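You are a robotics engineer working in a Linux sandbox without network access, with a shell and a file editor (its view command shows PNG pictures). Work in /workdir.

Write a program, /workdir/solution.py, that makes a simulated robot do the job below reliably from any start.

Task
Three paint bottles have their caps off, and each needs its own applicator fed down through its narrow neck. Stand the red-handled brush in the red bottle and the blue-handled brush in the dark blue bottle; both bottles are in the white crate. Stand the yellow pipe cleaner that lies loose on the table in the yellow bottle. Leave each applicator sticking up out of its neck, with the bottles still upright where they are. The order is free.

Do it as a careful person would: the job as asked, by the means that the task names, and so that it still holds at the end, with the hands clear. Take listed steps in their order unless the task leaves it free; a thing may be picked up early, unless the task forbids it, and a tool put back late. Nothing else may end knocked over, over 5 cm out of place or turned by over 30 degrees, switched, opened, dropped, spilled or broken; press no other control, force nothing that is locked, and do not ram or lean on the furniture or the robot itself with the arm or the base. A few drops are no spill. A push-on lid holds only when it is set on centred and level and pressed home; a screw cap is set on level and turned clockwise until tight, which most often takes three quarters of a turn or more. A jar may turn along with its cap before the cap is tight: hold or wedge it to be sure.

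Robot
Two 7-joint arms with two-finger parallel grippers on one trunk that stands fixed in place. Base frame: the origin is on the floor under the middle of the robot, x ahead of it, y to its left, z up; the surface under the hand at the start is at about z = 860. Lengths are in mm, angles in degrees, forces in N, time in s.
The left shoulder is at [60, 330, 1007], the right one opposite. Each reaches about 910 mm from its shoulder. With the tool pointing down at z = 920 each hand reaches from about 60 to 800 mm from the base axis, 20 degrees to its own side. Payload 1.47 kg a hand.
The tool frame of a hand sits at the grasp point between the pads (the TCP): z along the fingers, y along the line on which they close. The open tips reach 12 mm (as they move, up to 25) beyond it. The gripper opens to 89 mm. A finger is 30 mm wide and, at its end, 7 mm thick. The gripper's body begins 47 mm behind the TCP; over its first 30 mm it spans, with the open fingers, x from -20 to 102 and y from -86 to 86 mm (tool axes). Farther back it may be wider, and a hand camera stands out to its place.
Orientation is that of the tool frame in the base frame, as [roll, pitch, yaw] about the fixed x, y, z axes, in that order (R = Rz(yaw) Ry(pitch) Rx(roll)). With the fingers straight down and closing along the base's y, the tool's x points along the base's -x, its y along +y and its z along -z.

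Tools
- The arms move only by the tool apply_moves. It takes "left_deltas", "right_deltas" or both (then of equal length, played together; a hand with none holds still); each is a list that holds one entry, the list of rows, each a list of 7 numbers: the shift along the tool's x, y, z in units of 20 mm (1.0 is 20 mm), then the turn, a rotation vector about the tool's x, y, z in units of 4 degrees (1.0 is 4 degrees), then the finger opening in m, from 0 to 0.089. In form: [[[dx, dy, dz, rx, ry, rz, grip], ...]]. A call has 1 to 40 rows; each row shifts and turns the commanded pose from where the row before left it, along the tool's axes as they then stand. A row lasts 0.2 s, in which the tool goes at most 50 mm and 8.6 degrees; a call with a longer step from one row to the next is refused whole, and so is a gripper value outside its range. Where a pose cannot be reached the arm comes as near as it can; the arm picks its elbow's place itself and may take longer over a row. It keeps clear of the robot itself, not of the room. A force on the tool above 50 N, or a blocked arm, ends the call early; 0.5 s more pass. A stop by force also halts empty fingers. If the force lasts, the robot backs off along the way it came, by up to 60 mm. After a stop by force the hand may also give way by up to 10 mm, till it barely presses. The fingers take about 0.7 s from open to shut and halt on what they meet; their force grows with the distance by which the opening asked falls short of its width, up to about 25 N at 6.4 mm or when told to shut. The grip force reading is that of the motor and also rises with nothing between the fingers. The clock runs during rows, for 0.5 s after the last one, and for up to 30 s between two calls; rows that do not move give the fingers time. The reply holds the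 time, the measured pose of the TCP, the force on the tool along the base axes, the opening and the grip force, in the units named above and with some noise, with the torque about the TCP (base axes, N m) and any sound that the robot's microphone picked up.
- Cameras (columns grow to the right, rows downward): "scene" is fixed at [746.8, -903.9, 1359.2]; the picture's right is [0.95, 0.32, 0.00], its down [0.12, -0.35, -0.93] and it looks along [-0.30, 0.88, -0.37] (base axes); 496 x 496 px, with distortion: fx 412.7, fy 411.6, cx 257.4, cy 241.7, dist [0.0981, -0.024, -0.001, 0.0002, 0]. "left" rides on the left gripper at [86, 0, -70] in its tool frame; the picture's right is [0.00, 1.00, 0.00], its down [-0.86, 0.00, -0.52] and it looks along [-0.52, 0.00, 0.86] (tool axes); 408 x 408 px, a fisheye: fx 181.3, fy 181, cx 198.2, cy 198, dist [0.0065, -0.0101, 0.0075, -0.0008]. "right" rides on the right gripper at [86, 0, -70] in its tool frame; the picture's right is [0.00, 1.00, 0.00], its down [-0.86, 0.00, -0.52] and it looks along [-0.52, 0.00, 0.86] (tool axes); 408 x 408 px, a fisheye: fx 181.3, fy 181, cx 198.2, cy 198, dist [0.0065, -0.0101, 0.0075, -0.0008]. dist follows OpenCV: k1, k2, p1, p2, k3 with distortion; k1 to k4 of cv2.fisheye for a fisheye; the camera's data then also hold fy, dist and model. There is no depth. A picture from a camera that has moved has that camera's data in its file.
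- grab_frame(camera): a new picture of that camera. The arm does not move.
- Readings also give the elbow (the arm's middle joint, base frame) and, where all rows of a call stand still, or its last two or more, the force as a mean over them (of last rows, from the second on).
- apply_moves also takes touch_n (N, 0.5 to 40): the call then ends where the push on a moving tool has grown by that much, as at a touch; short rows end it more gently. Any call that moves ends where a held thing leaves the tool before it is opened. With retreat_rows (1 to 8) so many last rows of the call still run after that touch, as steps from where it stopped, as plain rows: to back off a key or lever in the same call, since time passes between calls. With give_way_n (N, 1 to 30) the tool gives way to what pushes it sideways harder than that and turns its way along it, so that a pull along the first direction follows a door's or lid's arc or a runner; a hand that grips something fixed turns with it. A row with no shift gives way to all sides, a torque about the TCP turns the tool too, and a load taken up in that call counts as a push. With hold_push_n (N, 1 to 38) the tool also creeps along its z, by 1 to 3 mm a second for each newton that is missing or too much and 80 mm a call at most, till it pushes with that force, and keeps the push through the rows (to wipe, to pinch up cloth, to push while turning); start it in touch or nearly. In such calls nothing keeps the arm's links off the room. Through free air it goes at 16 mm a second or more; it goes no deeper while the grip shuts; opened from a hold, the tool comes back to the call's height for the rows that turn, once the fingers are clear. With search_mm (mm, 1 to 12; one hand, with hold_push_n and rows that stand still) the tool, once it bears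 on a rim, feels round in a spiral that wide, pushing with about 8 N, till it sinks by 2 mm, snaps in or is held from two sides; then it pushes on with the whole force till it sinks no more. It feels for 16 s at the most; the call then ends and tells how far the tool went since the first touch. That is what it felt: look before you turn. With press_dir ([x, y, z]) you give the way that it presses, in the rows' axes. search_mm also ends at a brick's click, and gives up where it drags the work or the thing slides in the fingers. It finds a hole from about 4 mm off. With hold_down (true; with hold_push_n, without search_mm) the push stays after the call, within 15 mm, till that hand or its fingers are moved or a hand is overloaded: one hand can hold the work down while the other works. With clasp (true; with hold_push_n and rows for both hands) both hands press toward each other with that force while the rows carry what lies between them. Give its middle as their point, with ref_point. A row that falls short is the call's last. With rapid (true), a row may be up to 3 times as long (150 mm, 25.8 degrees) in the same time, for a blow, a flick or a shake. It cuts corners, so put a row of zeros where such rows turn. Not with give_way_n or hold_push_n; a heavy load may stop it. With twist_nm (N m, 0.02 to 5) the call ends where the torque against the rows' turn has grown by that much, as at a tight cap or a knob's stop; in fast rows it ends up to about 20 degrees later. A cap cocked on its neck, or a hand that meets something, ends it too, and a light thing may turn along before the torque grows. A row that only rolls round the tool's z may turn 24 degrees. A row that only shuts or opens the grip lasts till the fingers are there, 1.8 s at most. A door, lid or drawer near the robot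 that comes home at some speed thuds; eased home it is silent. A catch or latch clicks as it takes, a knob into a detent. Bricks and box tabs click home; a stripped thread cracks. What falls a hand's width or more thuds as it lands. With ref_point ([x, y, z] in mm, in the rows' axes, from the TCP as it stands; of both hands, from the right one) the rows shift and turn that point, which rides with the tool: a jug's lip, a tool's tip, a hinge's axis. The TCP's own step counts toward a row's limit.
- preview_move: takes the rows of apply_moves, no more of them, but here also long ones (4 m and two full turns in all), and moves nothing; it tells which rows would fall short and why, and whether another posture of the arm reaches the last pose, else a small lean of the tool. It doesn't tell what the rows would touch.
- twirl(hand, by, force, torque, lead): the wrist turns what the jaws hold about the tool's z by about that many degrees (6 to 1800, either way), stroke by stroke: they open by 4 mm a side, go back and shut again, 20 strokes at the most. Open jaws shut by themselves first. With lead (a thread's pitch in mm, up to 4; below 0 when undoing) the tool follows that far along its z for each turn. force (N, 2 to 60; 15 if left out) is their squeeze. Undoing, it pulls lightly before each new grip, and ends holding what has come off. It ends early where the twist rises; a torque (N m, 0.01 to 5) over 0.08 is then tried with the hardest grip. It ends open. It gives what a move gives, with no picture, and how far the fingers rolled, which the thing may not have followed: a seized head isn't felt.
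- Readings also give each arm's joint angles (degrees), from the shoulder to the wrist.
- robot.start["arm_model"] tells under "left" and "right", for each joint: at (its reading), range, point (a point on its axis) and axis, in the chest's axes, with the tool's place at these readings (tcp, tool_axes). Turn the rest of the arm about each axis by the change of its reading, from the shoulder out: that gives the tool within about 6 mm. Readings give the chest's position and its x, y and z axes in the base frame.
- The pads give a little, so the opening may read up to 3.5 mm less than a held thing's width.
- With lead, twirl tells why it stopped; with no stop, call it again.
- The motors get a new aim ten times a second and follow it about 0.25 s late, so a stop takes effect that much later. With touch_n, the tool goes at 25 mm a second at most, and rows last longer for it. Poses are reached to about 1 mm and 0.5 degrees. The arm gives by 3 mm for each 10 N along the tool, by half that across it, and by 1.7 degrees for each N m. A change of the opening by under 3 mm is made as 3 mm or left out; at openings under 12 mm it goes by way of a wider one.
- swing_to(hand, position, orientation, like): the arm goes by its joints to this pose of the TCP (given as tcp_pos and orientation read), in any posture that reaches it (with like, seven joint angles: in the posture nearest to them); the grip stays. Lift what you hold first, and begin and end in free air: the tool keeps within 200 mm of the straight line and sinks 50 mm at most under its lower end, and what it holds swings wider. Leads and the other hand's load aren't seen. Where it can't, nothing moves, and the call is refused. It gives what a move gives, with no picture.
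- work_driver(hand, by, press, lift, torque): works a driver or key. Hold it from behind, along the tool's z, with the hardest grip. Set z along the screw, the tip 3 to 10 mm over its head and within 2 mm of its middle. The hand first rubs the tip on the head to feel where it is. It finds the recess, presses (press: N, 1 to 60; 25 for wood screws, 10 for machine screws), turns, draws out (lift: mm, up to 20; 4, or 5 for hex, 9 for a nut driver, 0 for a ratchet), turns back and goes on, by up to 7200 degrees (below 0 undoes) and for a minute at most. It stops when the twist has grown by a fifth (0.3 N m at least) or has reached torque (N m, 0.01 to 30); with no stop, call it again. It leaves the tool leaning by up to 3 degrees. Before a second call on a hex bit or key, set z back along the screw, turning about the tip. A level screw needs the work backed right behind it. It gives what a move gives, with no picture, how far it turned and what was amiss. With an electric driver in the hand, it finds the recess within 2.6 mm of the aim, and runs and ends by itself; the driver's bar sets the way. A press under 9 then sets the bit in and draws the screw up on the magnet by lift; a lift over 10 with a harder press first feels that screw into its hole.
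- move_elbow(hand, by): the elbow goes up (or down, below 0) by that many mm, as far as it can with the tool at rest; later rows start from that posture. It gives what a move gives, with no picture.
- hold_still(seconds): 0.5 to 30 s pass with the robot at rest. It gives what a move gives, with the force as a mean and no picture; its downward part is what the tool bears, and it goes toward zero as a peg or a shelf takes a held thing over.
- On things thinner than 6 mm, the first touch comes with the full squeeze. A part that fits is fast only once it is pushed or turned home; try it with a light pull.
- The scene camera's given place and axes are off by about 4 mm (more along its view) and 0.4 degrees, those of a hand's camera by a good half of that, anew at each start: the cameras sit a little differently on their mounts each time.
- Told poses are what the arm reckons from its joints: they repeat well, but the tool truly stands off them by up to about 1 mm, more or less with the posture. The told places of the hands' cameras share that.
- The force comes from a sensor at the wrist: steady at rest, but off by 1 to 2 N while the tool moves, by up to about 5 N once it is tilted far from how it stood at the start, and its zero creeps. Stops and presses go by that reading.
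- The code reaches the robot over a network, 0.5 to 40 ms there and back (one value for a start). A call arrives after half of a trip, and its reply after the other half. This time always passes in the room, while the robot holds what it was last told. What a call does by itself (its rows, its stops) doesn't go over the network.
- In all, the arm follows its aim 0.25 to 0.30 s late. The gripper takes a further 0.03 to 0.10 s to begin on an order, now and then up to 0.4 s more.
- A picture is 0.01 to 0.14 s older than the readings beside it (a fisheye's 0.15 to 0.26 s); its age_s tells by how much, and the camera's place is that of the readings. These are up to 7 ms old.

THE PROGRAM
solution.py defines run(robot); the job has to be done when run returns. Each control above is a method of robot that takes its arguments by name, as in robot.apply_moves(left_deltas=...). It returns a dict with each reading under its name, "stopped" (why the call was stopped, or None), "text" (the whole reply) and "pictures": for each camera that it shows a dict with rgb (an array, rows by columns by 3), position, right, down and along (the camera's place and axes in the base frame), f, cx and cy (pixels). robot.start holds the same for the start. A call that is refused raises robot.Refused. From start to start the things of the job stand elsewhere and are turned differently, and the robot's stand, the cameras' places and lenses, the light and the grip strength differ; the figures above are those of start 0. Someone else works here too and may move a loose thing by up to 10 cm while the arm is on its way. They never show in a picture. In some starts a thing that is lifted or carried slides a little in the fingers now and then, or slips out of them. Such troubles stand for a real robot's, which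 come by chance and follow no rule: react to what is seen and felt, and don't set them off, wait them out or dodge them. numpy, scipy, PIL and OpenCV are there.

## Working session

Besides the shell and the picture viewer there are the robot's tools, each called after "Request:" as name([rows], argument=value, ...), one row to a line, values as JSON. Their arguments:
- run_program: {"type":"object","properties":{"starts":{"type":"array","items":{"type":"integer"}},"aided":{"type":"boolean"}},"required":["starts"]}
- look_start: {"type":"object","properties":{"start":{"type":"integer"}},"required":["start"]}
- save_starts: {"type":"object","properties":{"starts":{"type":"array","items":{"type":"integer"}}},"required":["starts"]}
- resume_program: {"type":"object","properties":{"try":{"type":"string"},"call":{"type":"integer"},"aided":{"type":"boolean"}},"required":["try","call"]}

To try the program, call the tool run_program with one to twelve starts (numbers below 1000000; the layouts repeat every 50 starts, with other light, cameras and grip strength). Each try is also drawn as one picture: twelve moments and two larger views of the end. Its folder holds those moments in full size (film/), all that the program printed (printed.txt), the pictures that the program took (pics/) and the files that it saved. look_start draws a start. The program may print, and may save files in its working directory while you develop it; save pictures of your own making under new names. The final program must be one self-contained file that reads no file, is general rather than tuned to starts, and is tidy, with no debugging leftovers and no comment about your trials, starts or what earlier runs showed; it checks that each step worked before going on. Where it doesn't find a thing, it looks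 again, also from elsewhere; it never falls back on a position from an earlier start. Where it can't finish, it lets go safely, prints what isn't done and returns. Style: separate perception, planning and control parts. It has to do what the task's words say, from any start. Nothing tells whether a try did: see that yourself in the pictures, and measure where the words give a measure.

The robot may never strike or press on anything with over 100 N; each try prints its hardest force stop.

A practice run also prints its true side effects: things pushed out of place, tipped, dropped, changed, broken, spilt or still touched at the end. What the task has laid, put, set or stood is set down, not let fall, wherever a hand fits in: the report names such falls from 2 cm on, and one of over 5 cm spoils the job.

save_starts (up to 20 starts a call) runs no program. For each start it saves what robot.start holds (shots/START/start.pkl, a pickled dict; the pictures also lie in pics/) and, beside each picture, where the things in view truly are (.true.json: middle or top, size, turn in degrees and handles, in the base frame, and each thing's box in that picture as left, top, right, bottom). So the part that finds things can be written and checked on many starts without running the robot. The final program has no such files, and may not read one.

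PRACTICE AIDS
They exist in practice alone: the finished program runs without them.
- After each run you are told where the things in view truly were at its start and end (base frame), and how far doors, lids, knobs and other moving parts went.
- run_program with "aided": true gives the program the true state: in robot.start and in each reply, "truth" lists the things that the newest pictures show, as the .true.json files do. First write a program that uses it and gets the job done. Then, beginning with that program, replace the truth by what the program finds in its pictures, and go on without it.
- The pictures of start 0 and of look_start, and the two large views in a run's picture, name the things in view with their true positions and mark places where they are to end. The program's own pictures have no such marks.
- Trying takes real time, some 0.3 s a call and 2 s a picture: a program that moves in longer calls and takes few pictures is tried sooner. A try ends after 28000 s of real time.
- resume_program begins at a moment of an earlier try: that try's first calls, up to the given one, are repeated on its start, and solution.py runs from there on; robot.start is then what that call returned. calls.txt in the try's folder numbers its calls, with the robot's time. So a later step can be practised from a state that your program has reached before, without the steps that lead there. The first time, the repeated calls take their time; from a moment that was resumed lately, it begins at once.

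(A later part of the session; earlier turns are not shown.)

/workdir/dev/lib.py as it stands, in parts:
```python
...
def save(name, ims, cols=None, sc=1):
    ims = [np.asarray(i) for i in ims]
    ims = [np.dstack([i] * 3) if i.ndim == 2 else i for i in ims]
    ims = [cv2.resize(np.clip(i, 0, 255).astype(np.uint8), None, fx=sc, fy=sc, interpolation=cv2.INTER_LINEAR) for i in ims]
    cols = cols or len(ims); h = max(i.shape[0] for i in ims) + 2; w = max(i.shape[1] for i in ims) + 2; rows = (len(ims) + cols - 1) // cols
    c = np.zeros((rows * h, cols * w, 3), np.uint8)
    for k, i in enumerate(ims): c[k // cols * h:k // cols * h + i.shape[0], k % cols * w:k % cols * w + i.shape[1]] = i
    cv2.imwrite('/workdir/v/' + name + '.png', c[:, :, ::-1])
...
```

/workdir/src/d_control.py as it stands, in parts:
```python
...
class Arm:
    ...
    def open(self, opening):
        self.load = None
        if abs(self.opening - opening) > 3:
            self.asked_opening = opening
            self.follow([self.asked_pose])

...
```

Request:
run_program(starts=[40,41,42,43,44,45,46,47,48,49])

```text
start 40: the program ran to its end; ended at 314 s after 192 calls; force stops 0; side effects: none; picture: runs/019_start40/film.png
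truly, at the start (base frame, mm): art brush middle [305.0, -34.0, 865.0], turned 171.0 degrees; paint red top [800.0, 37.0, 871.0], turned 180.0 degrees; art brush middle [329.0, 112.0, 865.0], turned 56.0 degrees; paint blue top [848.0, 74.0, 871.0], turned 180.0 degrees; pipe cleaner middle [226.0, -222.0, 855.0], turned 90.0 degrees; paint yellow top [431.0, -145.0, 864.0], turned -149.0 degrees; paint bottle middle [431.0, -145.0, 933.0], turned -149.0 degrees; paint bowl middle [543.0, -203.0, 918.0], turned 180.0 degrees; paint bowl middle [543.0, -203.0, 910.0], turned 180.0 degrees; paint bowl middle [543.0, -203.0, 903.0], turned 180.0 degrees; left snap tab of the clear bead box middle [488.0, -363.0, 890.0], turned to -0.0 degrees (shut 0.0, open 60.0); paint bowl middle [543.0, -203.0, 895.0], turned 180.0 degrees; paint bowl middle [543.0, -203.0, 888.0], turned 180.0 degrees; scribbled scrap middle [474.0, 159.0, 860.0], turned -152.0 degrees; clear bead box lid middle [545.0, -431.0, 892.0], turned to -0.0 degrees (shut 0.0, open 100.0); craft feather middle [667.0, -210.0, 931.0], turned 147.0 degrees
truly, at the end (base frame, mm): art brush middle [799.0, 38.0, 983.0], turned -6.0 degrees; paint red top [800.0, 37.0, 871.0], turned 180.0 degrees; art brush middle [847.0, 75.0, 983.0], turned -20.0 degrees; paint blue top [848.0, 74.0, 871.0], turned 180.0 degrees; pipe cleaner middle [439.0, -139.0, 991.0], turned -29.0 degrees; paint yellow top [431.0, -145.0, 864.0], turned -149.0 degrees; right snap tab of the clear bead box middle [492.0, -503.0, 890.0], turned to -0.0 degrees (shut 0.0, open 60.0); left snap tab of the clear bead box middle [488.0, -363.0, 890.0], turned to -0.0 degrees (shut 0.0, open 60.0); clear bead box lid middle [545.0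, -431.0, 892.0], turned to -0.0 degrees (shut 0.0, open 100.0); wooden plaque middle [510.0, 510.0, 864.0], turned 180.0 degrees; wooden bead middle [548.0, -497.0, 869.0], turned 180.0 degrees; clear bead box middle [544.0, -431.0, 875.0], turned -179.0 degrees; mixing pot middle [500.0, 295.0, 890.0], turned 180.0 degrees; wooden stirrer middle [550.0, 440.0, 861.0], turned 176.0 degrees; wooden bead middle [570.0, -443.0, 869.0], turned 180.0 degrees; wooden bead middle [574.0, -487.0, 869.0], turned 180.0 degrees
truly, parts that move: left snap tab of the clear bead box turns from 0 (shut) to 60 (open) degrees: -0 at the start, -0 to -0 on the way, -0 at the end; clear bead box lid turns from 0 (shut) to 100 (open) degrees: -0 at the start, -0 to -0 on the way, -0 at the end; right snap tab of the clear bead box turns from 0 (shut) to 60 (open) degrees: -0 at the start, -0 to -0 on the way, -0 at the end; craft glue pump slides from 0 (shut) to 13 (open) mm: -0 at the start, -0 to -0 on the way, -0 at the end; left snap tab of the frosted bead box turns from 0 (shut) to 60 (open) degrees: -0 at the start, -0 to -0 on the way, -0 at the end
Done: all three applicators stand in their bottles.

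start 41: the program ran to its end; ended at 279 s after 170 calls; force stops 0; side effects: none; picture: runs/019_start41/film.png
truly, at the start (base frame, mm): art brush middle [375.0, 70.0, 865.0], turned -2.0 degrees; paint red top [800.0, 137.0, 871.0], turned 180.0 degrees; art brush middle [239.0, 216.0, 865.0], turned -55.0 degrees; paint blue top [848.0, 174.0, 871.0], turned 180.0 degrees; pipe cleaner middle [226.0, -122.0, 855.0], turned 90.0 degrees; paint yellow top [220.0, 35.0, 864.0], turned -7.0 degrees; scribbled scrap middle [474.0, 259.0, 860.0], turned -152.0 degrees; mixing pot middle [500.0, 395.0, 890.0], turned 180.0 degrees; paint bowl middle [543.0, -103.0, 918.0], turned 180.0 degrees; paint bottle middle [220.0, 35.0, 933.0], turned -7.0 degrees; paint bowl middle [543.0, -103.0, 910.0], turned 180.0 degrees; paint bowl middle [543.0, -103.0, 903.0], turned 180.0 degrees; paint pot middle [605.0, 362.0, 890.0], turned 180.0 degrees; paint bowl middle [543.0, -103.0, 895.0], turned 180.0 degrees; paint bowl middle [543.0, -103.0, 888.0], turned 180.0 degrees; foil dish middle [624.0, 187.0, 872.0], turned 180.0 degrees
truly, at the end (base frame, mm): art brush middle [801.0, 133.0, 983.0], turned 109.0 degrees; paint red top [800.0, 137.0, 871.0], turned 180.0 degrees; art brush middle [848.0, 176.0, 983.0], turned 13.0 degrees; paint blue top [848.0, 174.0, 871.0], turned 180.0 degrees; pipe cleaner middle [231.0, 37.0, 993.0], turned -66.0 degrees; paint yellow top [220.0, 35.0, 864.0], turned -7.0 degrees; right snap tab of the clear bead box middle [492.0, -403.0, 890.0], turned to -0.0 degrees (shut 0.0, open 60.0); mixing pot middle [500.0, 395.0, 890.0], turned 180.0 degrees; left snap tab of the frosted bead box middle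 [510.0, -593.0, 890.0], turned to -0.0 degrees (shut 0.0, open 60.0); clear bead box lid middle [545.0, -331.0, 892.0], turned to -0.0 degrees (shut 0.0, open 100.0); left snap tab of the clear bead box middle [488.0, -263.0, 890.0], turned to -0.0 degrees (shut 0.0, open 60.0); wooden plaque middle [510.0, 610.0, 864.0], turned 180.0 degrees; wooden stirrer middle [550.0, 540.0, 861.0], turned 176.0 degrees; wooden bead middle [572.0, -431.0, 869.0], turned 180.0 degrees; wooden bead middle [568.0, -543.0, 869.0], turned 180.0 degrees; clear bead box middle [544.0, -331.0, 875.0], turned -179.0 degrees
truly, parts that move: left snap tab of the clear bead box turns from 0 (shut) to 60 (open) degrees: -0 at the start, -0 to -0 on the way, -0 at the end; right snap tab of the clear bead box turns from 0 (shut) to 60 (open) degrees: -0 at the start, -0 to -0 on the way, -0 at the end; left snap tab of the frosted bead box turns from 0 (shut) to 60 (open) degrees: -0 at the start, -0 to -0 on the way, -0 at the end; clear bead box lid turns from 0 (shut) to 100 (open) degrees: -0 at the start, -0 to -0 on the way, -0 at the end; craft glue pump slides from 0 (shut) to 13 (open) mm: -0 at the start, -0 to -0 on the way, -0 at the end; frosted bead box lid turns from 0 (shut) to 100 (open) degrees: -0 at the start, -0 to -0 on the way, -0 at the end
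Done: all three applicators stand in their bottles.

start 42: the program ran to its end; ended at 275 s after 167 calls; force stops 0; side effects: none; picture: runs/019_start42/film.png
truly, at the start (base frame, mm): art brush middle [344.0, -62.0, 865.0], turned -178.0 degrees; paint red top [800.0, -13.0, 871.0], turned 180.0 degrees; art brush middle [262.0, 63.0, 865.0], turned 44.0 degrees; paint blue top [848.0, 24.0, 871.0], turned 180.0 degrees; pipe cleaner middle [226.0, -272.0, 855.0], turned 90.0 degrees; paint yellow top [379.0, -212.0, 864.0], turned -68.0 degrees; paint bottle middle [379.0, -212.0, 933.0], turned -68.0 degrees; scribbled scrap middle [474.0, 109.0, 860.0], turned -152.0 degrees; mixing pot middle [500.0, 245.0, 890.0], turned 180.0 degrees; paint bowl middle [543.0, -253.0, 918.0], turned 180.0 degrees; paint bowl middle [543.0, -253.0, 910.0], turned 180.0 degrees; paint bowl middle [543.0, -253.0, 903.0], turned 180.0 degrees; paint pot middle [605.0, 212.0, 890.0], turned 180.0 degrees; paint bowl middle [543.0, -253.0, 895.0], turned 180.0 degrees; foil dish middle [624.0, 37.0, 872.0], turned 180.0 degrees; paint bowl middle [543.0, -253.0, 888.0], turned 180.0 degrees
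truly, at the end (base frame, mm): art brush middle [798.0, -14.0, 983.0], turned -14.0 degrees; paint red top [799.0, -13.0, 871.0], turned 180.0 degrees; art brush middle [847.0, 24.0, 983.0], turned -7.0 degrees; paint blue top [848.0, 24.0, 871.0], turned 180.0 degrees; pipe cleaner middle [388.0, -206.0, 994.0], turned -45.0 degrees; paint yellow top [379.0, -212.0, 864.0], turned -68.0 degrees; left snap tab of the clear bead box middle [488.0, -413.0, 890.0], turned to -0.0 degrees (shut 0.0, open 60.0); right snap tab of the clear bead box middle [492.0, -553.0, 890.0], turned to -0.0 degrees (shut 0.0, open 60.0); rubber stamp middle [490.0, 580.0, 899.0], turned -102.0 degrees; clear bead box lid middle [545.0, -481.0, 892.0], turned to -0.0 degrees (shut 0.0, open 100.0); wooden plaque middle [510.0, 460.0, 864.0], turned 180.0 degrees; paint bottle middle [379.0, -212.0, 933.0], turned -68.0 degrees; wooden bead middle [525.0, -465.0, 869.0], turned 180.0 degrees; wooden bead middle [539.0, -516.0, 869.0], turned 180.0 degrees; wooden bead middle [523.0, -375.0, 869.0], turned 180.0 degrees; clear bead box middle [544.0, -481.0, 875.0], turned -179.0 degrees
truly, parts that move: left snap tab of the clear bead box turns from 0 (shut) to 60 (open) degrees: -0 at the start, -0 to -0 on the way, -0 at the end; right snap tab of the clear bead box turns from 0 (shut) to 60 (open) degrees: -0 at the start, -0 to -0 on the way, -0 at the end; clear bead box lid turns from 0 (shut) to 100 (open) degrees: -0 at the start, -0 to -0 on the way, -0 at the end; craft glue pump slides from 0 (shut) to 13 (open) mm: -0 at the start, -0 to -0 on the way, -0 at the end
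Done: all three applicators stand in their bottles.

start 43: the program ran to its end; ended at 283 s after 167 calls; force stops 0; side effects: none; picture: runs/019_start43/film.png
truly, at the start (base frame, mm): art brush middle [257.0, -19.0, 865.0], turned 42.0 degrees; paint red top [800.0, 37.0, 871.0], turned 180.0 degrees; art brush middle [354.0, 84.0, 865.0], turned 0.0 degrees; paint blue top [848.0, 74.0, 871.0], turned 180.0 degrees; pipe cleaner middle [226.0, -222.0, 855.0], turned 90.0 degrees; paint yellow top [383.0, -181.0, 864.0], turned -166.0 degrees; paint bottle middle [383.0, -181.0, 933.0], turned -166.0 degrees; scribbled scrap middle [474.0, 159.0, 860.0], turned -152.0 degrees; paint bowl middle [543.0, -203.0, 918.0], turned 180.0 degrees; paint bowl middle [543.0, -203.0, 910.0], turned 180.0 degrees; mixing pot middle [500.0, 295.0, 890.0], turned 180.0 degrees; paint bowl middle [543.0, -203.0, 903.0], turned 180.0 degrees; paint bowl middle [543.0, -203.0, 895.0], turned 180.0 degrees; left snap tab of the clear bead box middle [488.0, -363.0, 890.0], turned to -0.0 degrees (shut 0.0, open 60.0); paint bowl middle [543.0, -203.0, 888.0], turned 180.0 degrees; paint pot middle [605.0, 262.0, 890.0], turned 180.0 degrees
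truly, at the end (base frame, mm): art brush middle [799.0, 37.0, 983.0], turned -7.0 degrees; paint red top [800.0, 37.0, 871.0], turned 180.0 degrees; art brush middle [847.0, 75.0, 983.0], turned -5.0 degrees; paint blue top [848.0, 74.0, 871.0], turned 180.0 degrees; pipe cleaner middle [391.0, -173.0, 994.0], turned -31.0 degrees; paint yellow top [383.0, -181.0, 864.0], turned -166.0 degrees; right snap tab of the clear bead box middle [492.0, -503.0, 890.0], turned to -0.0 degrees (shut 0.0, open 60.0); left snap tab of the clear bead box middle [488.0, -363.0, 890.0], turned to -0.0 degrees (shut 0.0, open 60.0); clear bead box lid middle [545.0, -431.0, 892.0], turned to -0.0 degrees (shut 0.0, open 100.0); wooden plaque middle [510.0, 510.0, 864.0], turned 180.0 degrees; wooden bead middle [525.0, -415.0, 869.0], turned 180.0 degrees; wooden bead middle [548.0, -497.0, 869.0], turned 180.0 degrees; clear bead box middle [544.0, -431.0, 875.0], turned -179.0 degrees; mixing pot middle [500.0, 295.0, 890.0], turned 180.0 degrees; paint bottle middle [383.0, -181.0, 933.0], turned -166.0 degrees; wooden stirrer middle [550.0, 440.0, 861.0], turned 176.0 degrees
truly, parts that move: left snap tab of the clear bead box turns from 0 (shut) to 60 (open) degrees: -0 at the start, -0 to -0 on the way, -0 at the end; right snap tab of the clear bead box turns from 0 (shut) to 60 (open) degrees: -0 at the start, -0 to -0 on the way, -0 at the end; craft glue pump slides from 0 (shut) to 13 (open) mm: -0 at the start, -0 to -0 on the way, -0 at the end; clear bead box lid turns from 0 (shut) to 100 (open) degrees: -0 at the start, -0 to -0 on the way, -0 at the end
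Done: all three applicators stand in their bottles.

start 44: the program ran to its end; ended at 292 s after 170 calls; force stops 0; side effects: none; picture: runs/019_start44/film.png
truly, at the start (base frame, mm): art brush middle [349.0, 0.0, 865.0], turned 79.0 degrees; paint red top [850.0, -13.0, 871.0], turned 180.0 degrees; art brush middle [330.0, -156.0, 865.0], turned 11.0 degrees; paint blue top [898.0, 24.0, 871.0], turned 180.0 degrees; pipe cleaner middle [276.0, -272.0, 855.0], turned 90.0 degrees; paint yellow top [419.0, -329.0, 864.0], turned -164.0 degrees; paint bottle middle [419.0, -329.0, 933.0], turned -164.0 degrees; scribbled scrap middle [524.0, 109.0, 860.0], turned -152.0 degrees; mixing pot middle [550.0, 245.0, 890.0], turned 180.0 degrees; foil dish middle [674.0, 37.0, 872.0], turned 180.0 degrees; paint pot middle [655.0, 212.0, 890.0], turned 180.0 degrees; small plastic cup middle [740.0, -74.0, 987.0], turned 180.0 degrees; small plastic cup middle [740.0, -74.0, 983.0], turned 180.0 degrees; small plastic cup middle [740.0, -74.0, 979.0], turned 180.0 degrees; small plastic cup middle [740.0, -74.0, 976.0], turned 180.0 degrees; small plastic cup middle [740.0, -74.0, 972.0], turned 180.0 degrees
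truly, at the end (base frame, mm): art brush middle [849.0, -13.0, 983.0], turned -4.0 degrees; paint red top [849.0, -13.0, 871.0], turned 180.0 degrees; art brush middle [897.0, 25.0, 983.0], turned -23.0 degrees; paint blue top [898.0, 24.0, 871.0], turned 180.0 degrees; pipe cleaner middle [429.0, -327.0, 991.0], turned -63.0 degrees; paint yellow top [419.0, -329.0, 864.0], turned -164.0 degrees; paint bottle middle [419.0, -329.0, 933.0], turned -164.0 degrees; left snap tab of the clear bead box middle [538.0, -413.0, 890.0], turned to -0.0 degrees (shut 0.0, open 60.0); right snap tab of the clear bead box middle [542.0, -553.0, 890.0], turned to -0.0 degrees (shut 0.0, open 60.0); clear bead box lid middle [595.0, -481.0, 892.0], turned to -0.0 degrees (shut 0.0, open 100.0); wooden plaque middle [560.0, 460.0, 864.0], turned 180.0 degrees; wooden bead middle [575.0, -465.0, 869.0], turned 180.0 degrees; wooden bead middle [589.0, -516.0, 869.0], turned 180.0 degrees; clear bead box middle [594.0, -481.0, 875.0], turned -179.0 degrees; wooden bead middle [605.0, -459.0, 869.0], turned 180.0 degrees; wooden bead middle [598.0, -547.0, 869.0], turned 180.0 degrees
truly, parts that move: left snap tab of the clear bead box turns from 0 (shut) to 60 (open) degrees: -0 at the start, -0 to -0 on the way, -0 at the end; right snap tab of the clear bead box turns from 0 (shut) to 60 (open) degrees: -0 at the start, -0 to -0 on the way, -0 at the end; craft glue pump slides from 0 (shut) to 13 (open) mm: -0 at the start, -0 to -0 on the way, -0 at the end; clear bead box lid turns from 0 (shut) to 100 (open) degrees: -0 at the start, -0 to -0 on the way, -0 at the end
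Done: all three applicators stand in their bottles.

start 45: the program ran to its end; ended at 278 s after 167 calls; force stops 0; side effects: none; picture: runs/019_start45/film.png
truly, at the start (base frame, mm): art brush middle [315.0, -143.0, 865.0], turned -174.0 degrees; paint red top [800.0, 37.0, 871.0], turned 180.0 degrees; art brush middle [365.0, -58.0, 865.0], turned 4.0 degrees; paint blue top [848.0, 74.0, 871.0], turned 180.0 degrees; pipe cleaner middle [226.0, -222.0, 855.0], turned 90.0 degrees; paint yellow top [362.0, -225.0, 864.0], turned 115.0 degrees; paint bottle middle [362.0, -225.0, 933.0], turned 115.0 degrees; paint bowl middle [543.0, -203.0, 918.0], turned 180.0 degrees; paint bowl middle [543.0, -203.0, 910.0], turned 180.0 degrees; paint bowl middle [543.0, -203.0, 903.0], turned 180.0 degrees; paint bowl middle [543.0, -203.0, 895.0], turned 180.0 degrees; paint bowl middle [543.0, -203.0, 888.0], turned 180.0 degrees; scribbled scrap middle [474.0, 159.0, 860.0], turned -152.0 degrees; left snap tab of the clear bead box middle [488.0, -363.0, 890.0], turned to -0.0 degrees (shut 0.0, open 60.0); mixing pot middle [500.0, 295.0, 890.0], turned 180.0 degrees; foil dish middle [624.0, 87.0, 872.0], turned 180.0 degrees
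truly, at the end (base frame, mm): art brush middle [799.0, 37.0, 983.0], turned -13.0 degrees; paint red top [800.0, 37.0, 871.0], turned 180.0 degrees; art brush middle [847.0, 75.0, 983.0], turned -6.0 degrees; paint blue top [848.0, 74.0, 871.0], turned 180.0 degrees; pipe cleaner middle [364.0, -239.0, 947.0], turned 164.0 degrees; paint yellow top [368.0, -229.0, 864.0], turned 116.0 degrees; right snap tab of the clear bead box middle [492.0, -503.0, 890.0], turned to -0.0 degrees (shut 0.0, open 60.0); left snap tab of the clear bead box middle [488.0, -363.0, 890.0], turned to -0.0 degrees (shut 0.0, open 60.0); paint bottle middle [368.0, -229.0, 933.0], turned 116.0 degrees; clear bead box lid middle [545.0, -431.0, 892.0], turned to -0.0 degrees (shut 0.0, open 100.0); wooden plaque middle [510.0, 510.0, 864.0], turned 180.0 degrees; wooden bead middle [548.0, -497.0, 869.0], turned 180.0 degrees; clear bead box middle [544.0, -431.0, 875.0], turned -179.0 degrees; mixing pot middle [500.0, 295.0, 890.0], turned 180.0 degrees; wooden bead middle [555.0, -409.0, 869.0], turned 180.0 degrees; wooden stirrer middle [550.0, 440.0, 861.0], turned 176.0 degrees
truly, parts that move: left snap tab of the clear bead box turns from 0 (shut) to 60 (open) degrees: -0 at the start, -0 to -0 on the way, -0 at the end; right snap tab of the clear bead box turns from 0 (shut) to 60 (open) degrees: -0 at the start, -0 to -0 on the way, -0 at the end; craft glue pump slides from 0 (shut) to 13 (open) mm: -0 at the start, -0 to -0 on the way, -0 at the end; clear bead box lid turns from 0 (shut) to 100 (open) degrees: -0 at the start, -0 to -0 on the way, -0 at the end
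Done: all three applicators stand in their bottles.

start 46: the program ran to its end; ended at 314 s after 185 calls; force stops 0; side effects: none; picture: runs/019_start46/film.png
truly, at the start (base frame, mm): art brush middle [356.0, -73.0, 865.0], turned 173.0 degrees; paint red top [850.0, 87.0, 871.0], turned 180.0 degrees; art brush middle [399.0, 96.0, 865.0], turned 111.0 degrees; paint blue top [898.0, 124.0, 871.0], turned 180.0 degrees; pipe cleaner middle [276.0, -172.0, 855.0], turned 90.0 degrees; paint yellow top [306.0, -7.0, 864.0], turned 74.0 degrees; paint bottle middle [306.0, -7.0, 933.0], turned 74.0 degrees; scribbled scrap middle [524.0, 209.0, 860.0], turned -152.0 degrees; mixing pot middle [550.0, 345.0, 890.0], turned 180.0 degrees; paint bowl middle [593.0, -153.0, 918.0], turned 180.0 degrees; paint bowl middle [593.0, -153.0, 910.0], turned 180.0 degrees; paint bowl middle [593.0, -153.0, 903.0], turned 180.0 degrees; paint bowl middle [593.0, -153.0, 895.0], turned 180.0 degrees; left snap tab of the clear bead box middle [538.0, -313.0, 890.0], turned to -0.0 degrees (shut 0.0, open 60.0); paint bowl middle [593.0, -153.0, 888.0], turned 180.0 degrees; foil dish middle [674.0, 137.0, 872.0], turned 180.0 degrees
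truly, at the end (base frame, mm): art brush middle [848.0, 87.0, 983.0], turned 0.0 degrees; paint red top [850.0, 87.0, 871.0], turned 180.0 degrees; art brush middle [897.0, 125.0, 983.0], turned 1.0 degrees; paint blue top [898.0, 124.0, 871.0], turned 180.0 degrees; pipe cleaner middle [315.0, -3.0, 991.0], turned -51.0 degrees; paint yellow top [306.0, -7.0, 864.0], turned 74.0 degrees; right snap tab of the clear bead box middle [542.0, -453.0, 890.0], turned to -0.0 degrees (shut 0.0, open 60.0); mixing pot middle [550.0, 345.0, 890.0], turned 180.0 degrees; left snap tab of the clear bead box middle [538.0, -313.0, 890.0], turned to -0.0 degrees (shut 0.0, open 60.0); clear bead box lid middle [595.0, -381.0, 892.0], turned to -0.0 degrees (shut 0.0, open 100.0); wooden plaque middle [560.0, 560.0, 864.0], turned 180.0 degrees; left snap tab of the frosted bead box middle [560.0, -643.0, 890.0], turned to -0.0 degrees (shut 0.0, open 60.0); wooden bead middle [598.0, -447.0, 869.0], turned 180.0 degrees; clear bead box middle [594.0, -381.0, 875.0], turned -179.0 degrees; wooden stirrer middle [600.0, 490.0, 861.0], turned 176.0 degrees; wooden bead middle [622.0, -481.0, 869.0], turned 180.0 degrees
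truly, parts that move: left snap tab of the clear bead box turns from 0 (shut) to 60 (open) degrees: -0 at the start, -0 to -0 on the way, -0 at the end; right snap tab of the clear bead box turns from 0 (shut) to 60 (open) degrees: -0 at the start, -0 to -0 on the way, -0 at the end; clear bead box lid turns from 0 (shut) to 100 (open) degrees: -0 at the start, -0 to -0 on the way, -0 at the end; left snap tab of the frosted bead box turns from 0 (shut) to 60 (open) degrees: -0 at the start, -0 to -0 on the way, -0 at the end; craft glue pump slides from 0 (shut) to 13 (open) mm: -0 at the start, -0 to -0 on the way, -0 at the end
Done: all three applicators stand in their bottles.

start 47: the program ran to its end; ended at 284 s after 168 calls; force stops 0; side effects: none; picture: runs/019_start47/film.png
truly, at the start (base frame, mm): art brush middle [292.0, -63.0, 865.0], turned 61.0 degrees; paint red top [800.0, 37.0, 871.0], turned 180.0 degrees; art brush middle [253.0, 132.0, 865.0], turned 164.0 degrees; paint blue top [848.0, 74.0, 871.0], turned 180.0 degrees; pipe cleaner middle [226.0, -222.0, 855.0], turned 90.0 degrees; paint yellow top [391.0, -48.0, 864.0], turned 87.0 degrees; paint bottle middle [391.0, -48.0, 933.0], turned 87.0 degrees; scribbled scrap middle [474.0, 159.0, 860.0], turned -152.0 degrees; mixing pot middle [500.0, 295.0, 890.0], turned 180.0 degrees; paint bowl middle [543.0, -203.0, 918.0], turned 180.0 degrees; paint bowl middle [543.0, -203.0, 910.0], turned 180.0 degrees; paint bowl middle [543.0, -203.0, 903.0], turned 180.0 degrees; paint bowl middle [543.0, -203.0, 895.0], turned 180.0 degrees; paint pot middle [605.0, 262.0, 890.0], turned 180.0 degrees; paint bowl middle [543.0, -203.0, 888.0], turned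 180.0 degrees; foil dish middle [624.0, 87.0, 872.0], turned 180.0 degrees
truly, at the end (base frame, mm): art brush middle [798.0, 36.0, 983.0], turned -8.0 degrees; paint red top [800.0, 37.0, 871.0], turned 180.0 degrees; art brush middle [846.0, 74.0, 983.0], turned 9.0 degrees; paint blue top [848.0, 74.0, 871.0], turned 180.0 degrees; pipe cleaner middle [395.0, -39.0, 993.0], turned -17.0 degrees; paint yellow top [391.0, -48.0, 864.0], turned 87.0 degrees; right snap tab of the clear bead box middle [492.0, -503.0, 890.0], turned to -0.0 degrees (shut 0.0, open 60.0); left snap tab of the clear bead box middle [488.0, -363.0, 890.0], turned to -0.0 degrees (shut 0.0, open 60.0); clear bead box lid middle [545.0, -431.0, 892.0], turned to -0.0 degrees (shut 0.0, open 100.0); wooden plaque middle [510.0, 510.0, 864.0], turned 180.0 degrees; rubber stamp middle [490.0, 630.0, 899.0], turned -102.0 degrees; wooden bead middle [525.0, -415.0, 869.0], turned 180.0 degrees; wooden bead middle [548.0, -497.0, 869.0], turned 180.0 degrees; clear bead box middle [544.0, -431.0, 875.0], turned -179.0 degrees; mixing pot middle [500.0, 295.0, 890.0], turned 180.0 degrees; wooden bead middle [555.0, -409.0, 869.0], turned 180.0 degrees
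truly, parts that move: left snap tab of the clear bead box turns from 0 (shut) to 60 (open) degrees: -0 at the start, -0 to -0 on the way, -0 at the end; right snap tab of the clear bead box turns from 0 (shut) to 60 (open) degrees: -0 at the start, -0 to -0 on the way, -0 at the end; craft glue pump slides from 0 (shut) to 13 (open) mm: -0 at the start, -0 to -0 on the way, -0 at the end; clear bead box lid turns from 0 (shut) to 100 (open) degrees: -0 at the start, -0 to -0 on the way, -0 at the end
Done: all three applicators stand in their bottles.

start 48: the program ran to its end; ended at 276 s after 167 calls; force stops 0; side effects: none; picture: runs/019_start48/film.png
truly, at the start (base frame, mm): art brush middle [371.0, 37.0, 865.0], turned 21.0 degrees; paint red top [850.0, 37.0, 871.0], turned 180.0 degrees; art brush middle [350.0, 100.0, 865.0], turned 180.0 degrees; paint blue top [898.0, 74.0, 871.0], turned 180.0 degrees; pipe cleaner middle [276.0, -222.0, 855.0], turned 90.0 degrees; paint yellow top [393.0, -99.0, 864.0], turned 44.0 degrees; paint bottle middle [393.0, -99.0, 933.0], turned 44.0 degrees; paint bowl middle [593.0, -203.0, 918.0], turned 180.0 degrees; scribbled scrap middle [524.0, 159.0, 860.0], turned -152.0 degrees; paint bowl middle [593.0, -203.0, 910.0], turned 180.0 degrees; paint bowl middle [593.0, -203.0, 903.0], turned 180.0 degrees; paint bowl middle [593.0, -203.0, 895.0], turned 180.0 degrees; paint bowl middle [593.0, -203.0, 888.0], turned 180.0 degrees; mixing pot middle [550.0, 295.0, 890.0], turned 180.0 degrees; left snap tab of the clear bead box middle [538.0, -363.0, 890.0], turned to -0.0 degrees (shut 0.0, open 60.0); paint pot middle [655.0, 262.0, 890.0], turned 180.0 degrees
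truly, at the end (base frame, mm): art brush middle [848.0, 36.0, 983.0], turned -9.0 degrees; paint red top [850.0, 37.0, 871.0], turned 180.0 degrees; art brush middle [897.0, 75.0, 983.0], turned -8.0 degrees; paint blue top [898.0, 74.0, 871.0], turned 180.0 degrees; pipe cleaner middle [401.0, -92.0, 993.0], turned -49.0 degrees; paint yellow top [393.0, -99.0, 864.0], turned 44.0 degrees; right snap tab of the clear bead box middle [542.0, -503.0, 890.0], turned to -0.0 degrees (shut 0.0, open 60.0); left snap tab of the clear bead box middle [538.0, -363.0, 890.0], turned to -0.0 degrees (shut 0.0, open 60.0); clear bead box lid middle [595.0, -431.0, 892.0], turned to -0.0 degrees (shut 0.0, open 100.0); wooden plaque middle [560.0, 510.0, 864.0], turned 180.0 degrees; wooden bead middle [589.0, -466.0, 869.0], turned 180.0 degrees; mixing pot middle [550.0, 295.0, 890.0], turned 180.0 degrees; wooden bead middle [598.0, -497.0, 869.0], turned 180.0 degrees; clear bead box middle [594.0, -431.0, 875.0], turned -179.0 degrees; wooden bead middle [605.0, -409.0, 869.0], turned 180.0 degrees; wooden stirrer middle [600.0, 440.0, 861.0], turned 176.0 degrees
truly, parts that move: left snap tab of the clear bead box turns from 0 (shut) to 60 (open) degrees: -0 at the start, -0 to -0 on the way, -0 at the end; right snap tab of the clear bead box turns from 0 (shut) to 60 (open) degrees: -0 at the start, -0 to -0 on the way, -0 at the end; clear bead box lid turns from 0 (shut) to 100 (open) degrees: -0 at the start, -0 to -0 on the way, -0 at the end; craft glue pump slides from 0 (shut) to 13 (open) mm: -0 at the start, -0 to -0 on the way, -0 at the end; left snap tab of the frosted bead box turns from 0 (shut) to 60 (open) degrees: -0 at the start, -0 to -0 on the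 way, -0 at the end
Done: all three applicators stand in their bottles.

start 49: the program ran to its end; ended at 273 s after 167 calls; force stops 0; side effects: none; picture: runs/019_start49/film.png
truly, at the start (base frame, mm): art brush middle [420.0, 12.0, 865.0], turned 13.0 degrees; paint red top [800.0, 37.0, 871.0], turned 180.0 degrees; art brush middle [268.0, 109.0, 865.0], turned 3.0 degrees; paint blue top [848.0, 74.0, 871.0], turned 180.0 degrees; pipe cleaner middle [226.0, -222.0, 855.0], turned 90.0 degrees; paint yellow top [417.0, -252.0, 864.0], turned 85.0 degrees; paint bottle middle [417.0, -252.0, 933.0], turned 85.0 degrees; scribbled scrap middle [474.0, 159.0, 860.0], turned -152.0 degrees; paint bowl middle [543.0, -203.0, 918.0], turned 180.0 degrees; paint bowl middle [543.0, -203.0, 910.0], turned 180.0 degrees; mixing pot middle [500.0, 295.0, 890.0], turned 180.0 degrees; paint bowl middle [543.0, -203.0, 903.0], turned 180.0 degrees; paint bowl middle [543.0, -203.0, 895.0], turned 180.0 degrees; foil dish middle [624.0, 87.0, 872.0], turned 180.0 degrees; paint bowl middle [543.0, -203.0, 888.0], turned 180.0 degrees; left snap tab of the clear bead box middle [488.0, -363.0, 890.0], turned to -0.0 degrees (shut 0.0, open 60.0)
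truly, at the end (base frame, mm): art brush middle [799.0, 37.0, 983.0], turned -3.0 degrees; paint red top [800.0, 37.0, 871.0], turned 180.0 degrees; art brush middle [847.0, 74.0, 983.0], turned -2.0 degrees; paint blue top [848.0, 74.0, 871.0], turned 180.0 degrees; pipe cleaner middle [427.0, -252.0, 992.0], turned -75.0 degrees; paint yellow top [417.0, -252.0, 864.0], turned 85.0 degrees; right snap tab of the clear bead box middle [492.0, -503.0, 890.0], turned to -0.0 degrees (shut 0.0, open 60.0); paint bottle middle [417.0, -252.0, 933.0], turned 85.0 degrees; left snap tab of the clear bead box middle [488.0, -363.0, 890.0], turned to -0.0 degrees (shut 0.0, open 60.0); clear bead box lid middle [545.0, -431.0, 892.0], turned to -0.0 degrees (shut 0.0, open 100.0); wooden plaque middle [510.0, 510.0, 864.0], turned 180.0 degrees; wooden bead middle [548.0, -497.0, 869.0], turned 180.0 degrees; clear bead box middle [544.0, -431.0, 875.0], turned -179.0 degrees; mixing pot middle [500.0, 295.0, 890.0], turned 180.0 degrees; wooden bead middle [555.0, -409.0, 869.0], turned 180.0 degrees; wooden stirrer middle [550.0, 440.0, 861.0], turned 176.0 degrees
truly, parts that move: left snap tab of the clear bead box turns from 0 (shut) to 60 (open) degrees: -0 at the start, -0 to -0 on the way, -0 at the end; right snap tab of the clear bead box turns from 0 (shut) to 60 (open) degrees: -0 at the start, -0 to -0 on the way, -0 at the end; craft glue pump slides from 0 (shut) to 13 (open) mm: -0 at the start, -0 to -0 on the way, -0 at the end; clear bead box lid turns from 0 (shut) to 100 (open) degrees: -0 at the start, -0 to -0 on the way, -0 at the end; left snap tab of the frosted bead box turns from 0 (shut) to 60 (open) degrees: -0 at the start, -0 to -0 on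 the way, -0 at the end
Done: all three applicators stand in their bottles.
```

```bash
cd /workdir; ls runs/019_start45 runs/019_start45/pics runs/019_start45/film; cat runs/019_start45/printed.txt; cat runs/019_start45/calls.txt | head -150
```

```text
runs/019_start45:
calls.txt
film
film.png
pics
printed.txt
solution.py

runs/019_start45/film:
00_0s.png
01_26s.png
02_37s.png
03_63s.png
04_84s.png
05_102s.png
06_129s.png
07_147s.png
08_182s.png
09_216s.png
10_241s.png
11_278s.png

runs/019_start45/pics:
000_left.json
000_left.png
000_right.json
000_right.png
000_scene.json
000_scene.png
002_right.json
002_right.png
005_left.json
005_left.png
007_right.json
007_right.png
009_left.json
009_left.png
011_right.json
011_right.png
014_left.json
014_left.png
016_right.json
016_right.png
018_left.json
018_left.png
020_right.json
020_right.png
024_left.json
024_left.png
026_left.json
026_left.png
028_left.json
028_left.png
031_left.json
031_left.png
033_left.json
033_left.png
035_left.json
035_left.png
039_right.json
039_right.png
043_right.json
043_right.png
053_left.json
053_left.png
055_left.json
055_left.png
070_right.json
070_right.png
072_right.json
072_right.png
077_right.json
077_right.png
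083_right.json
083_right.png
088_left.json
088_left.png
090_left.json
090_left.png
092_left.json
092_left.png
096_right.json
096_right.png
100_right.json
100_right.png
109_left.json
109_left.png
111_left.json
111_left.png
125_right.json
125_right.png
128_right.json
128_right.png
132_right.json
132_right.png
138_right.json
138_right.png
143_left.json
143_left.png
145_left.json
145_left.png
147_left.json
147_left.png
152_right.json
152_right.png
155_right.json
155_right.png
165_left.json
165_left.png
167_left.json
167_left.png
180_right.json
180_right.png
182_right.json
182_right.png
187_right.json
187_right.png
192_right.json
192_right.png
Done: all three applicators stand in their bottles.
1 4.2 s swing_to
2 4.2 s grab_frame
3 7.6 s swing_to
4 7.6 s grab_frame
5 8.9 s swing_to
6 9.0 s grab_frame
7 10.5 s swing_to
8 10.5 s grab_frame
9 11.8 s swing_to
10 11.8 s grab_frame
11 13.1 s swing_to
12 13.2 s grab_frame
13 14.4 s swing_to
14 14.4 s grab_frame
15 15.7 s swing_to
16 15.7 s grab_frame
17 16.9 s swing_to
18 16.9 s grab_frame
19 25.9 s swing_to
20 27.6 s swing_to
21 27.6 s grab_frame
22 28.9 s swing_to
23 28.9 s grab_frame
24 29.8 s swing_to
25 29.9 s grab_frame
26 31.8 s swing_to
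27 31.8 s grab_frame
28 32.9 s swing_to
29 32.9 s grab_frame
30 34.5 s swing_to
31 34.5 s grab_frame
32 37.0 s swing_to
33 39.6 s swing_to
34 39.6 s grab_frame
35 41.6 s apply_moves
36 49.2 s apply_moves
37 49.2 s grab_frame
38 50.5 s apply_moves
39 52.5 s apply_moves
40 53.7 s apply_moves
41 55.7 s apply_moves
42 57.8 s swing_to
43 59.6 s swing_to
44 62.7 s swing_to
45 62.7 s grab_frame
46 63.9 s apply_moves
47 63.9 s grab_frame
48 66.0 s apply_moves
49 67.5 s swing_to
50 68.5 s apply_moves
51 69.8 s apply_moves
52 71.0 s apply_moves
53 72.2 s apply_moves
54 73.4 s apply_moves
55 75.9 s swing_to
56 77.1 s apply_moves
57 80.5 s swing_to
58 84.3 s swing_to
59 84.3 s grab_frame
60 85.3 s apply_moves
61 85.3 s grab_frame
62 87.0 s apply_moves
63 88.3 s apply_moves
64 93.1 s apply_moves
65 93.2 s grab_frame
66 101.5 s apply_moves
67 102.3 s apply_moves
68 103.5 s apply_moves
69 105.4 s apply_moves
70 105.4 s grab_frame
71 108.7 s swing_to
72 109.7 s apply_moves
73 111.6 s swing_to
74 111.6 s grab_frame
75 113.0 s swing_to
76 113.0 s grab_frame
77 114.0 s swing_to
78 114.1 s grab_frame
79 116.6 s swing_to
80 119.0 s swing_to
81 119.0 s grab_frame
82 121.5 s apply_moves
83 128.9 s apply_moves
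84 128.9 s grab_frame
85 130.1 s apply_moves
86 132.7 s apply_moves
87 133.6 s apply_moves
88 135.6 s apply_moves
89 138.2 s swing_to
90 140.6 s swing_to
91 143.5 s swing_to
92 143.6 s grab_frame
93 144.8 s apply_moves
94 144.9 s grab_frame
95 146.6 s apply_moves
96 148.0 s swing_to
97 149.2 s apply_moves
98 150.6 s apply_moves
99 151.8 s apply_moves
100 152.8 s apply_moves
101 153.9 s apply_moves
102 156.9 s swing_to
103 158.1 s apply_moves
104 161.6 s swing_to
105 164.9 s swing_to
106 164.9 s grab_frame
107 166.7 s apply_moves
108 166.7 s grab_frame
109 168.1 s apply_moves
110 169.5 s apply_moves
111 174.3 s apply_moves
112 174.3 s grab_frame
113 182.4 s apply_moves
114 183.2 s apply_moves
115 184.4 s apply_moves
116 186.2 s apply_moves
117 186.2 s grab_frame
118 188.7 s swing_to
119 189.7 s apply_moves
120 192.2 s swing_to
121 192.2 s grab_frame
122 193.3 s swing_to
123 193.3 s grab_frame
124 194.4 s swing_to
125 194.4 s grab_frame
126 196.9 s swing_to
127 199.4 s swing_to
128 203.1 s swing_to
129 203.1 s grab_frame
130 204.8 s apply_moves
131 212.4 s apply_moves
132 212.4 s grab_frame
133 213.5 s apply_moves
134 215.8 s apply_moves
135 217.0 s apply_moves
136 219.0 s apply_moves
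137 221.2 s swing_to
138 223.1 s swing_to
139 227.2 s swing_to
140 227.3 s grab_frame
141 228.2 s apply_moves
142 228.3 s grab_frame
143 230.1 s apply_moves
144 231.4 s swing_to
145 232.4 s apply_moves
146 233.8 s apply_moves
147 235.0 s apply_moves
148 236.2 s apply_moves
149 237.5 s apply_moves
150 240.6 s swing_to
```

View /workdir/runs/019_start45/film.png

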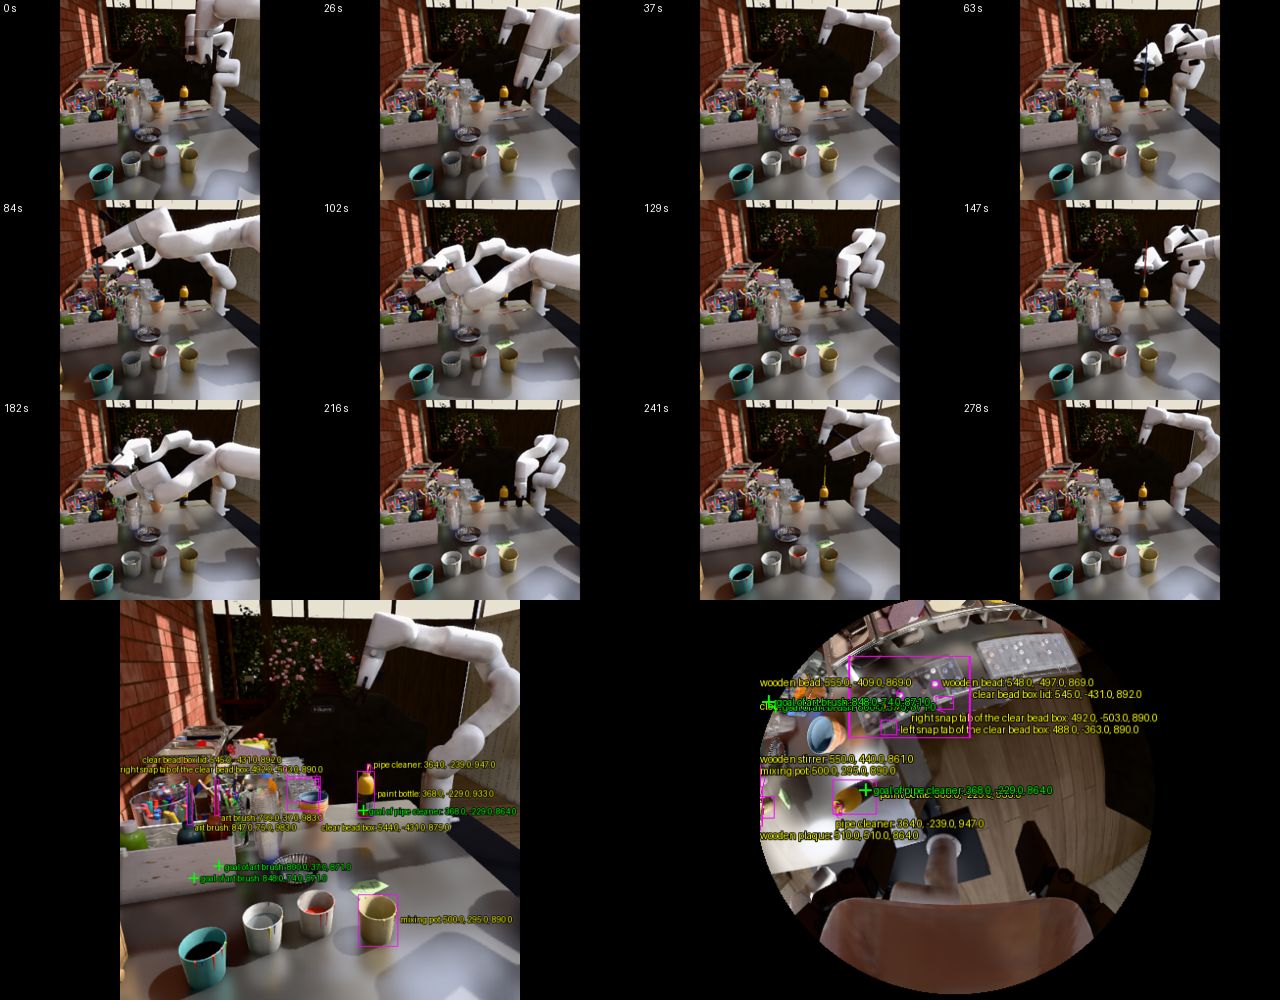

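```bash
cd /workdir; sed -n 150,200p runs/019_start45/calls.txt; python3 -c "
from PIL import Image
names=['165_left','167_left','180_right','182_right','187_right','192_right']
ims=[Image.open(f'runs/019_start45/pics/{n}.png').convert('RGB').resize((612,612),Image.LANCZOS) for n in names]
W=Image.new('RGB',(612*3,612*2))
for i,im in enumerate(ims): W.paste(im,((i%3)*612,(i//3)*612))
W.save('/tmp/m45.png')
"; grep -n "def \|^class " src/e_job.py src/d_control.py
```

```text
150 240.6 s swing_to
151 241.8 s apply_moves
152 245.9 s swing_to
153 251.7 s swing_to
154 251.7 s grab_frame
155 252.7 s apply_moves
156 252.7 s grab_frame
157 253.8 s apply_moves
158 255.0 s apply_moves
159 259.8 s apply_moves
160 259.8 s grab_frame
161 266.7 s apply_moves
162 267.9 s apply_moves
163 269.9 s apply_moves
164 269.9 s grab_frame
165 273.2 s swing_to
166 275.8 s swing_to
167 277.6 s swing_to
src/e_job.py:17:class Job:
src/e_job.py:20:    def __init__(self, robot):
src/e_job.py:32:    def other(self, arm):
src/e_job.py:35:    def freedom(self, arm, without=None, alone=False):
src/e_job.py:46:    def reach(self, arm, plans):
src/e_job.py:57:    def travel(self, arm, plans, purpose):
src/e_job.py:64:    def park(self, arm):
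src/e_job.py:72:    def get_clear(self):
src/e_job.py:84:    def survey(self, eyes):
src/e_job.py:96:    def search_table(self, enough):
src/e_job.py:113:    def search_crate(self, arm, colour):
src/e_job.py:125:    def locate(self, kind):
src/e_job.py:132:    def measure_neck(self, colour):
src/e_job.py:157:    def measure_load(self, holder, watcher, pose, slide):
src/e_job.py:173:    def pinch(self, arm, kind, pose, sure):
src/e_job.py:198:    def lay_down(self, arm):
src/e_job.py:210:    def pick_up(self, kind):
src/e_job.py:237:    def offer(self):
src/e_job.py:259:    def hand_over(self):
src/e_job.py:278:    def aim(self, colour):
src/e_job.py:298:    def enter(self, feed, backdrop):
src/e_job.py:310:    def lower(self, feed):
src/e_job.py:323:    def feed(self, kind):
src/e_job.py:342:    def stand(self, kind):
src/e_job.py:355:    def let_go(self):
src/e_job.py:362:    def rest(self):
src/e_job.py:368:def persist(step, tries):
src/e_job.py:377:def run(robot):
src/d_control.py:5:class Arm:
src/d_control.py:8:    def __init__(self, robot, side, readings):
src/d_control.py:17:    def pose(self):
src/d_control.py:23:    def joints(self):
src/d_control.py:27:    def opening(self):
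src/d_control.py:31:    def held(self):
src/d_control.py:35:    def grips_something(self):
src/d_control.py:38:    def check_load(self):
src/d_control.py:43:    def rows(self, poses):
src/d_control.py:52:    def note(self, reply, pose):
src/d_control.py:59:    def follow(self, poses, **options):
src/d_control.py:71:    def expect(self, pose):
src/d_control.py:77:    def line(self, pose, step=30.0):
src/d_control.py:82:    def feel(self, poses, force=2.5):
src/d_control.py:86:    def swing(self, joints, pose=None, halvings=4):
src/d_control.py:101:    def open(self, opening):
src/d_control.py:107:    def grip(self, stick):
src/d_control.py:116:    def look(self):
```

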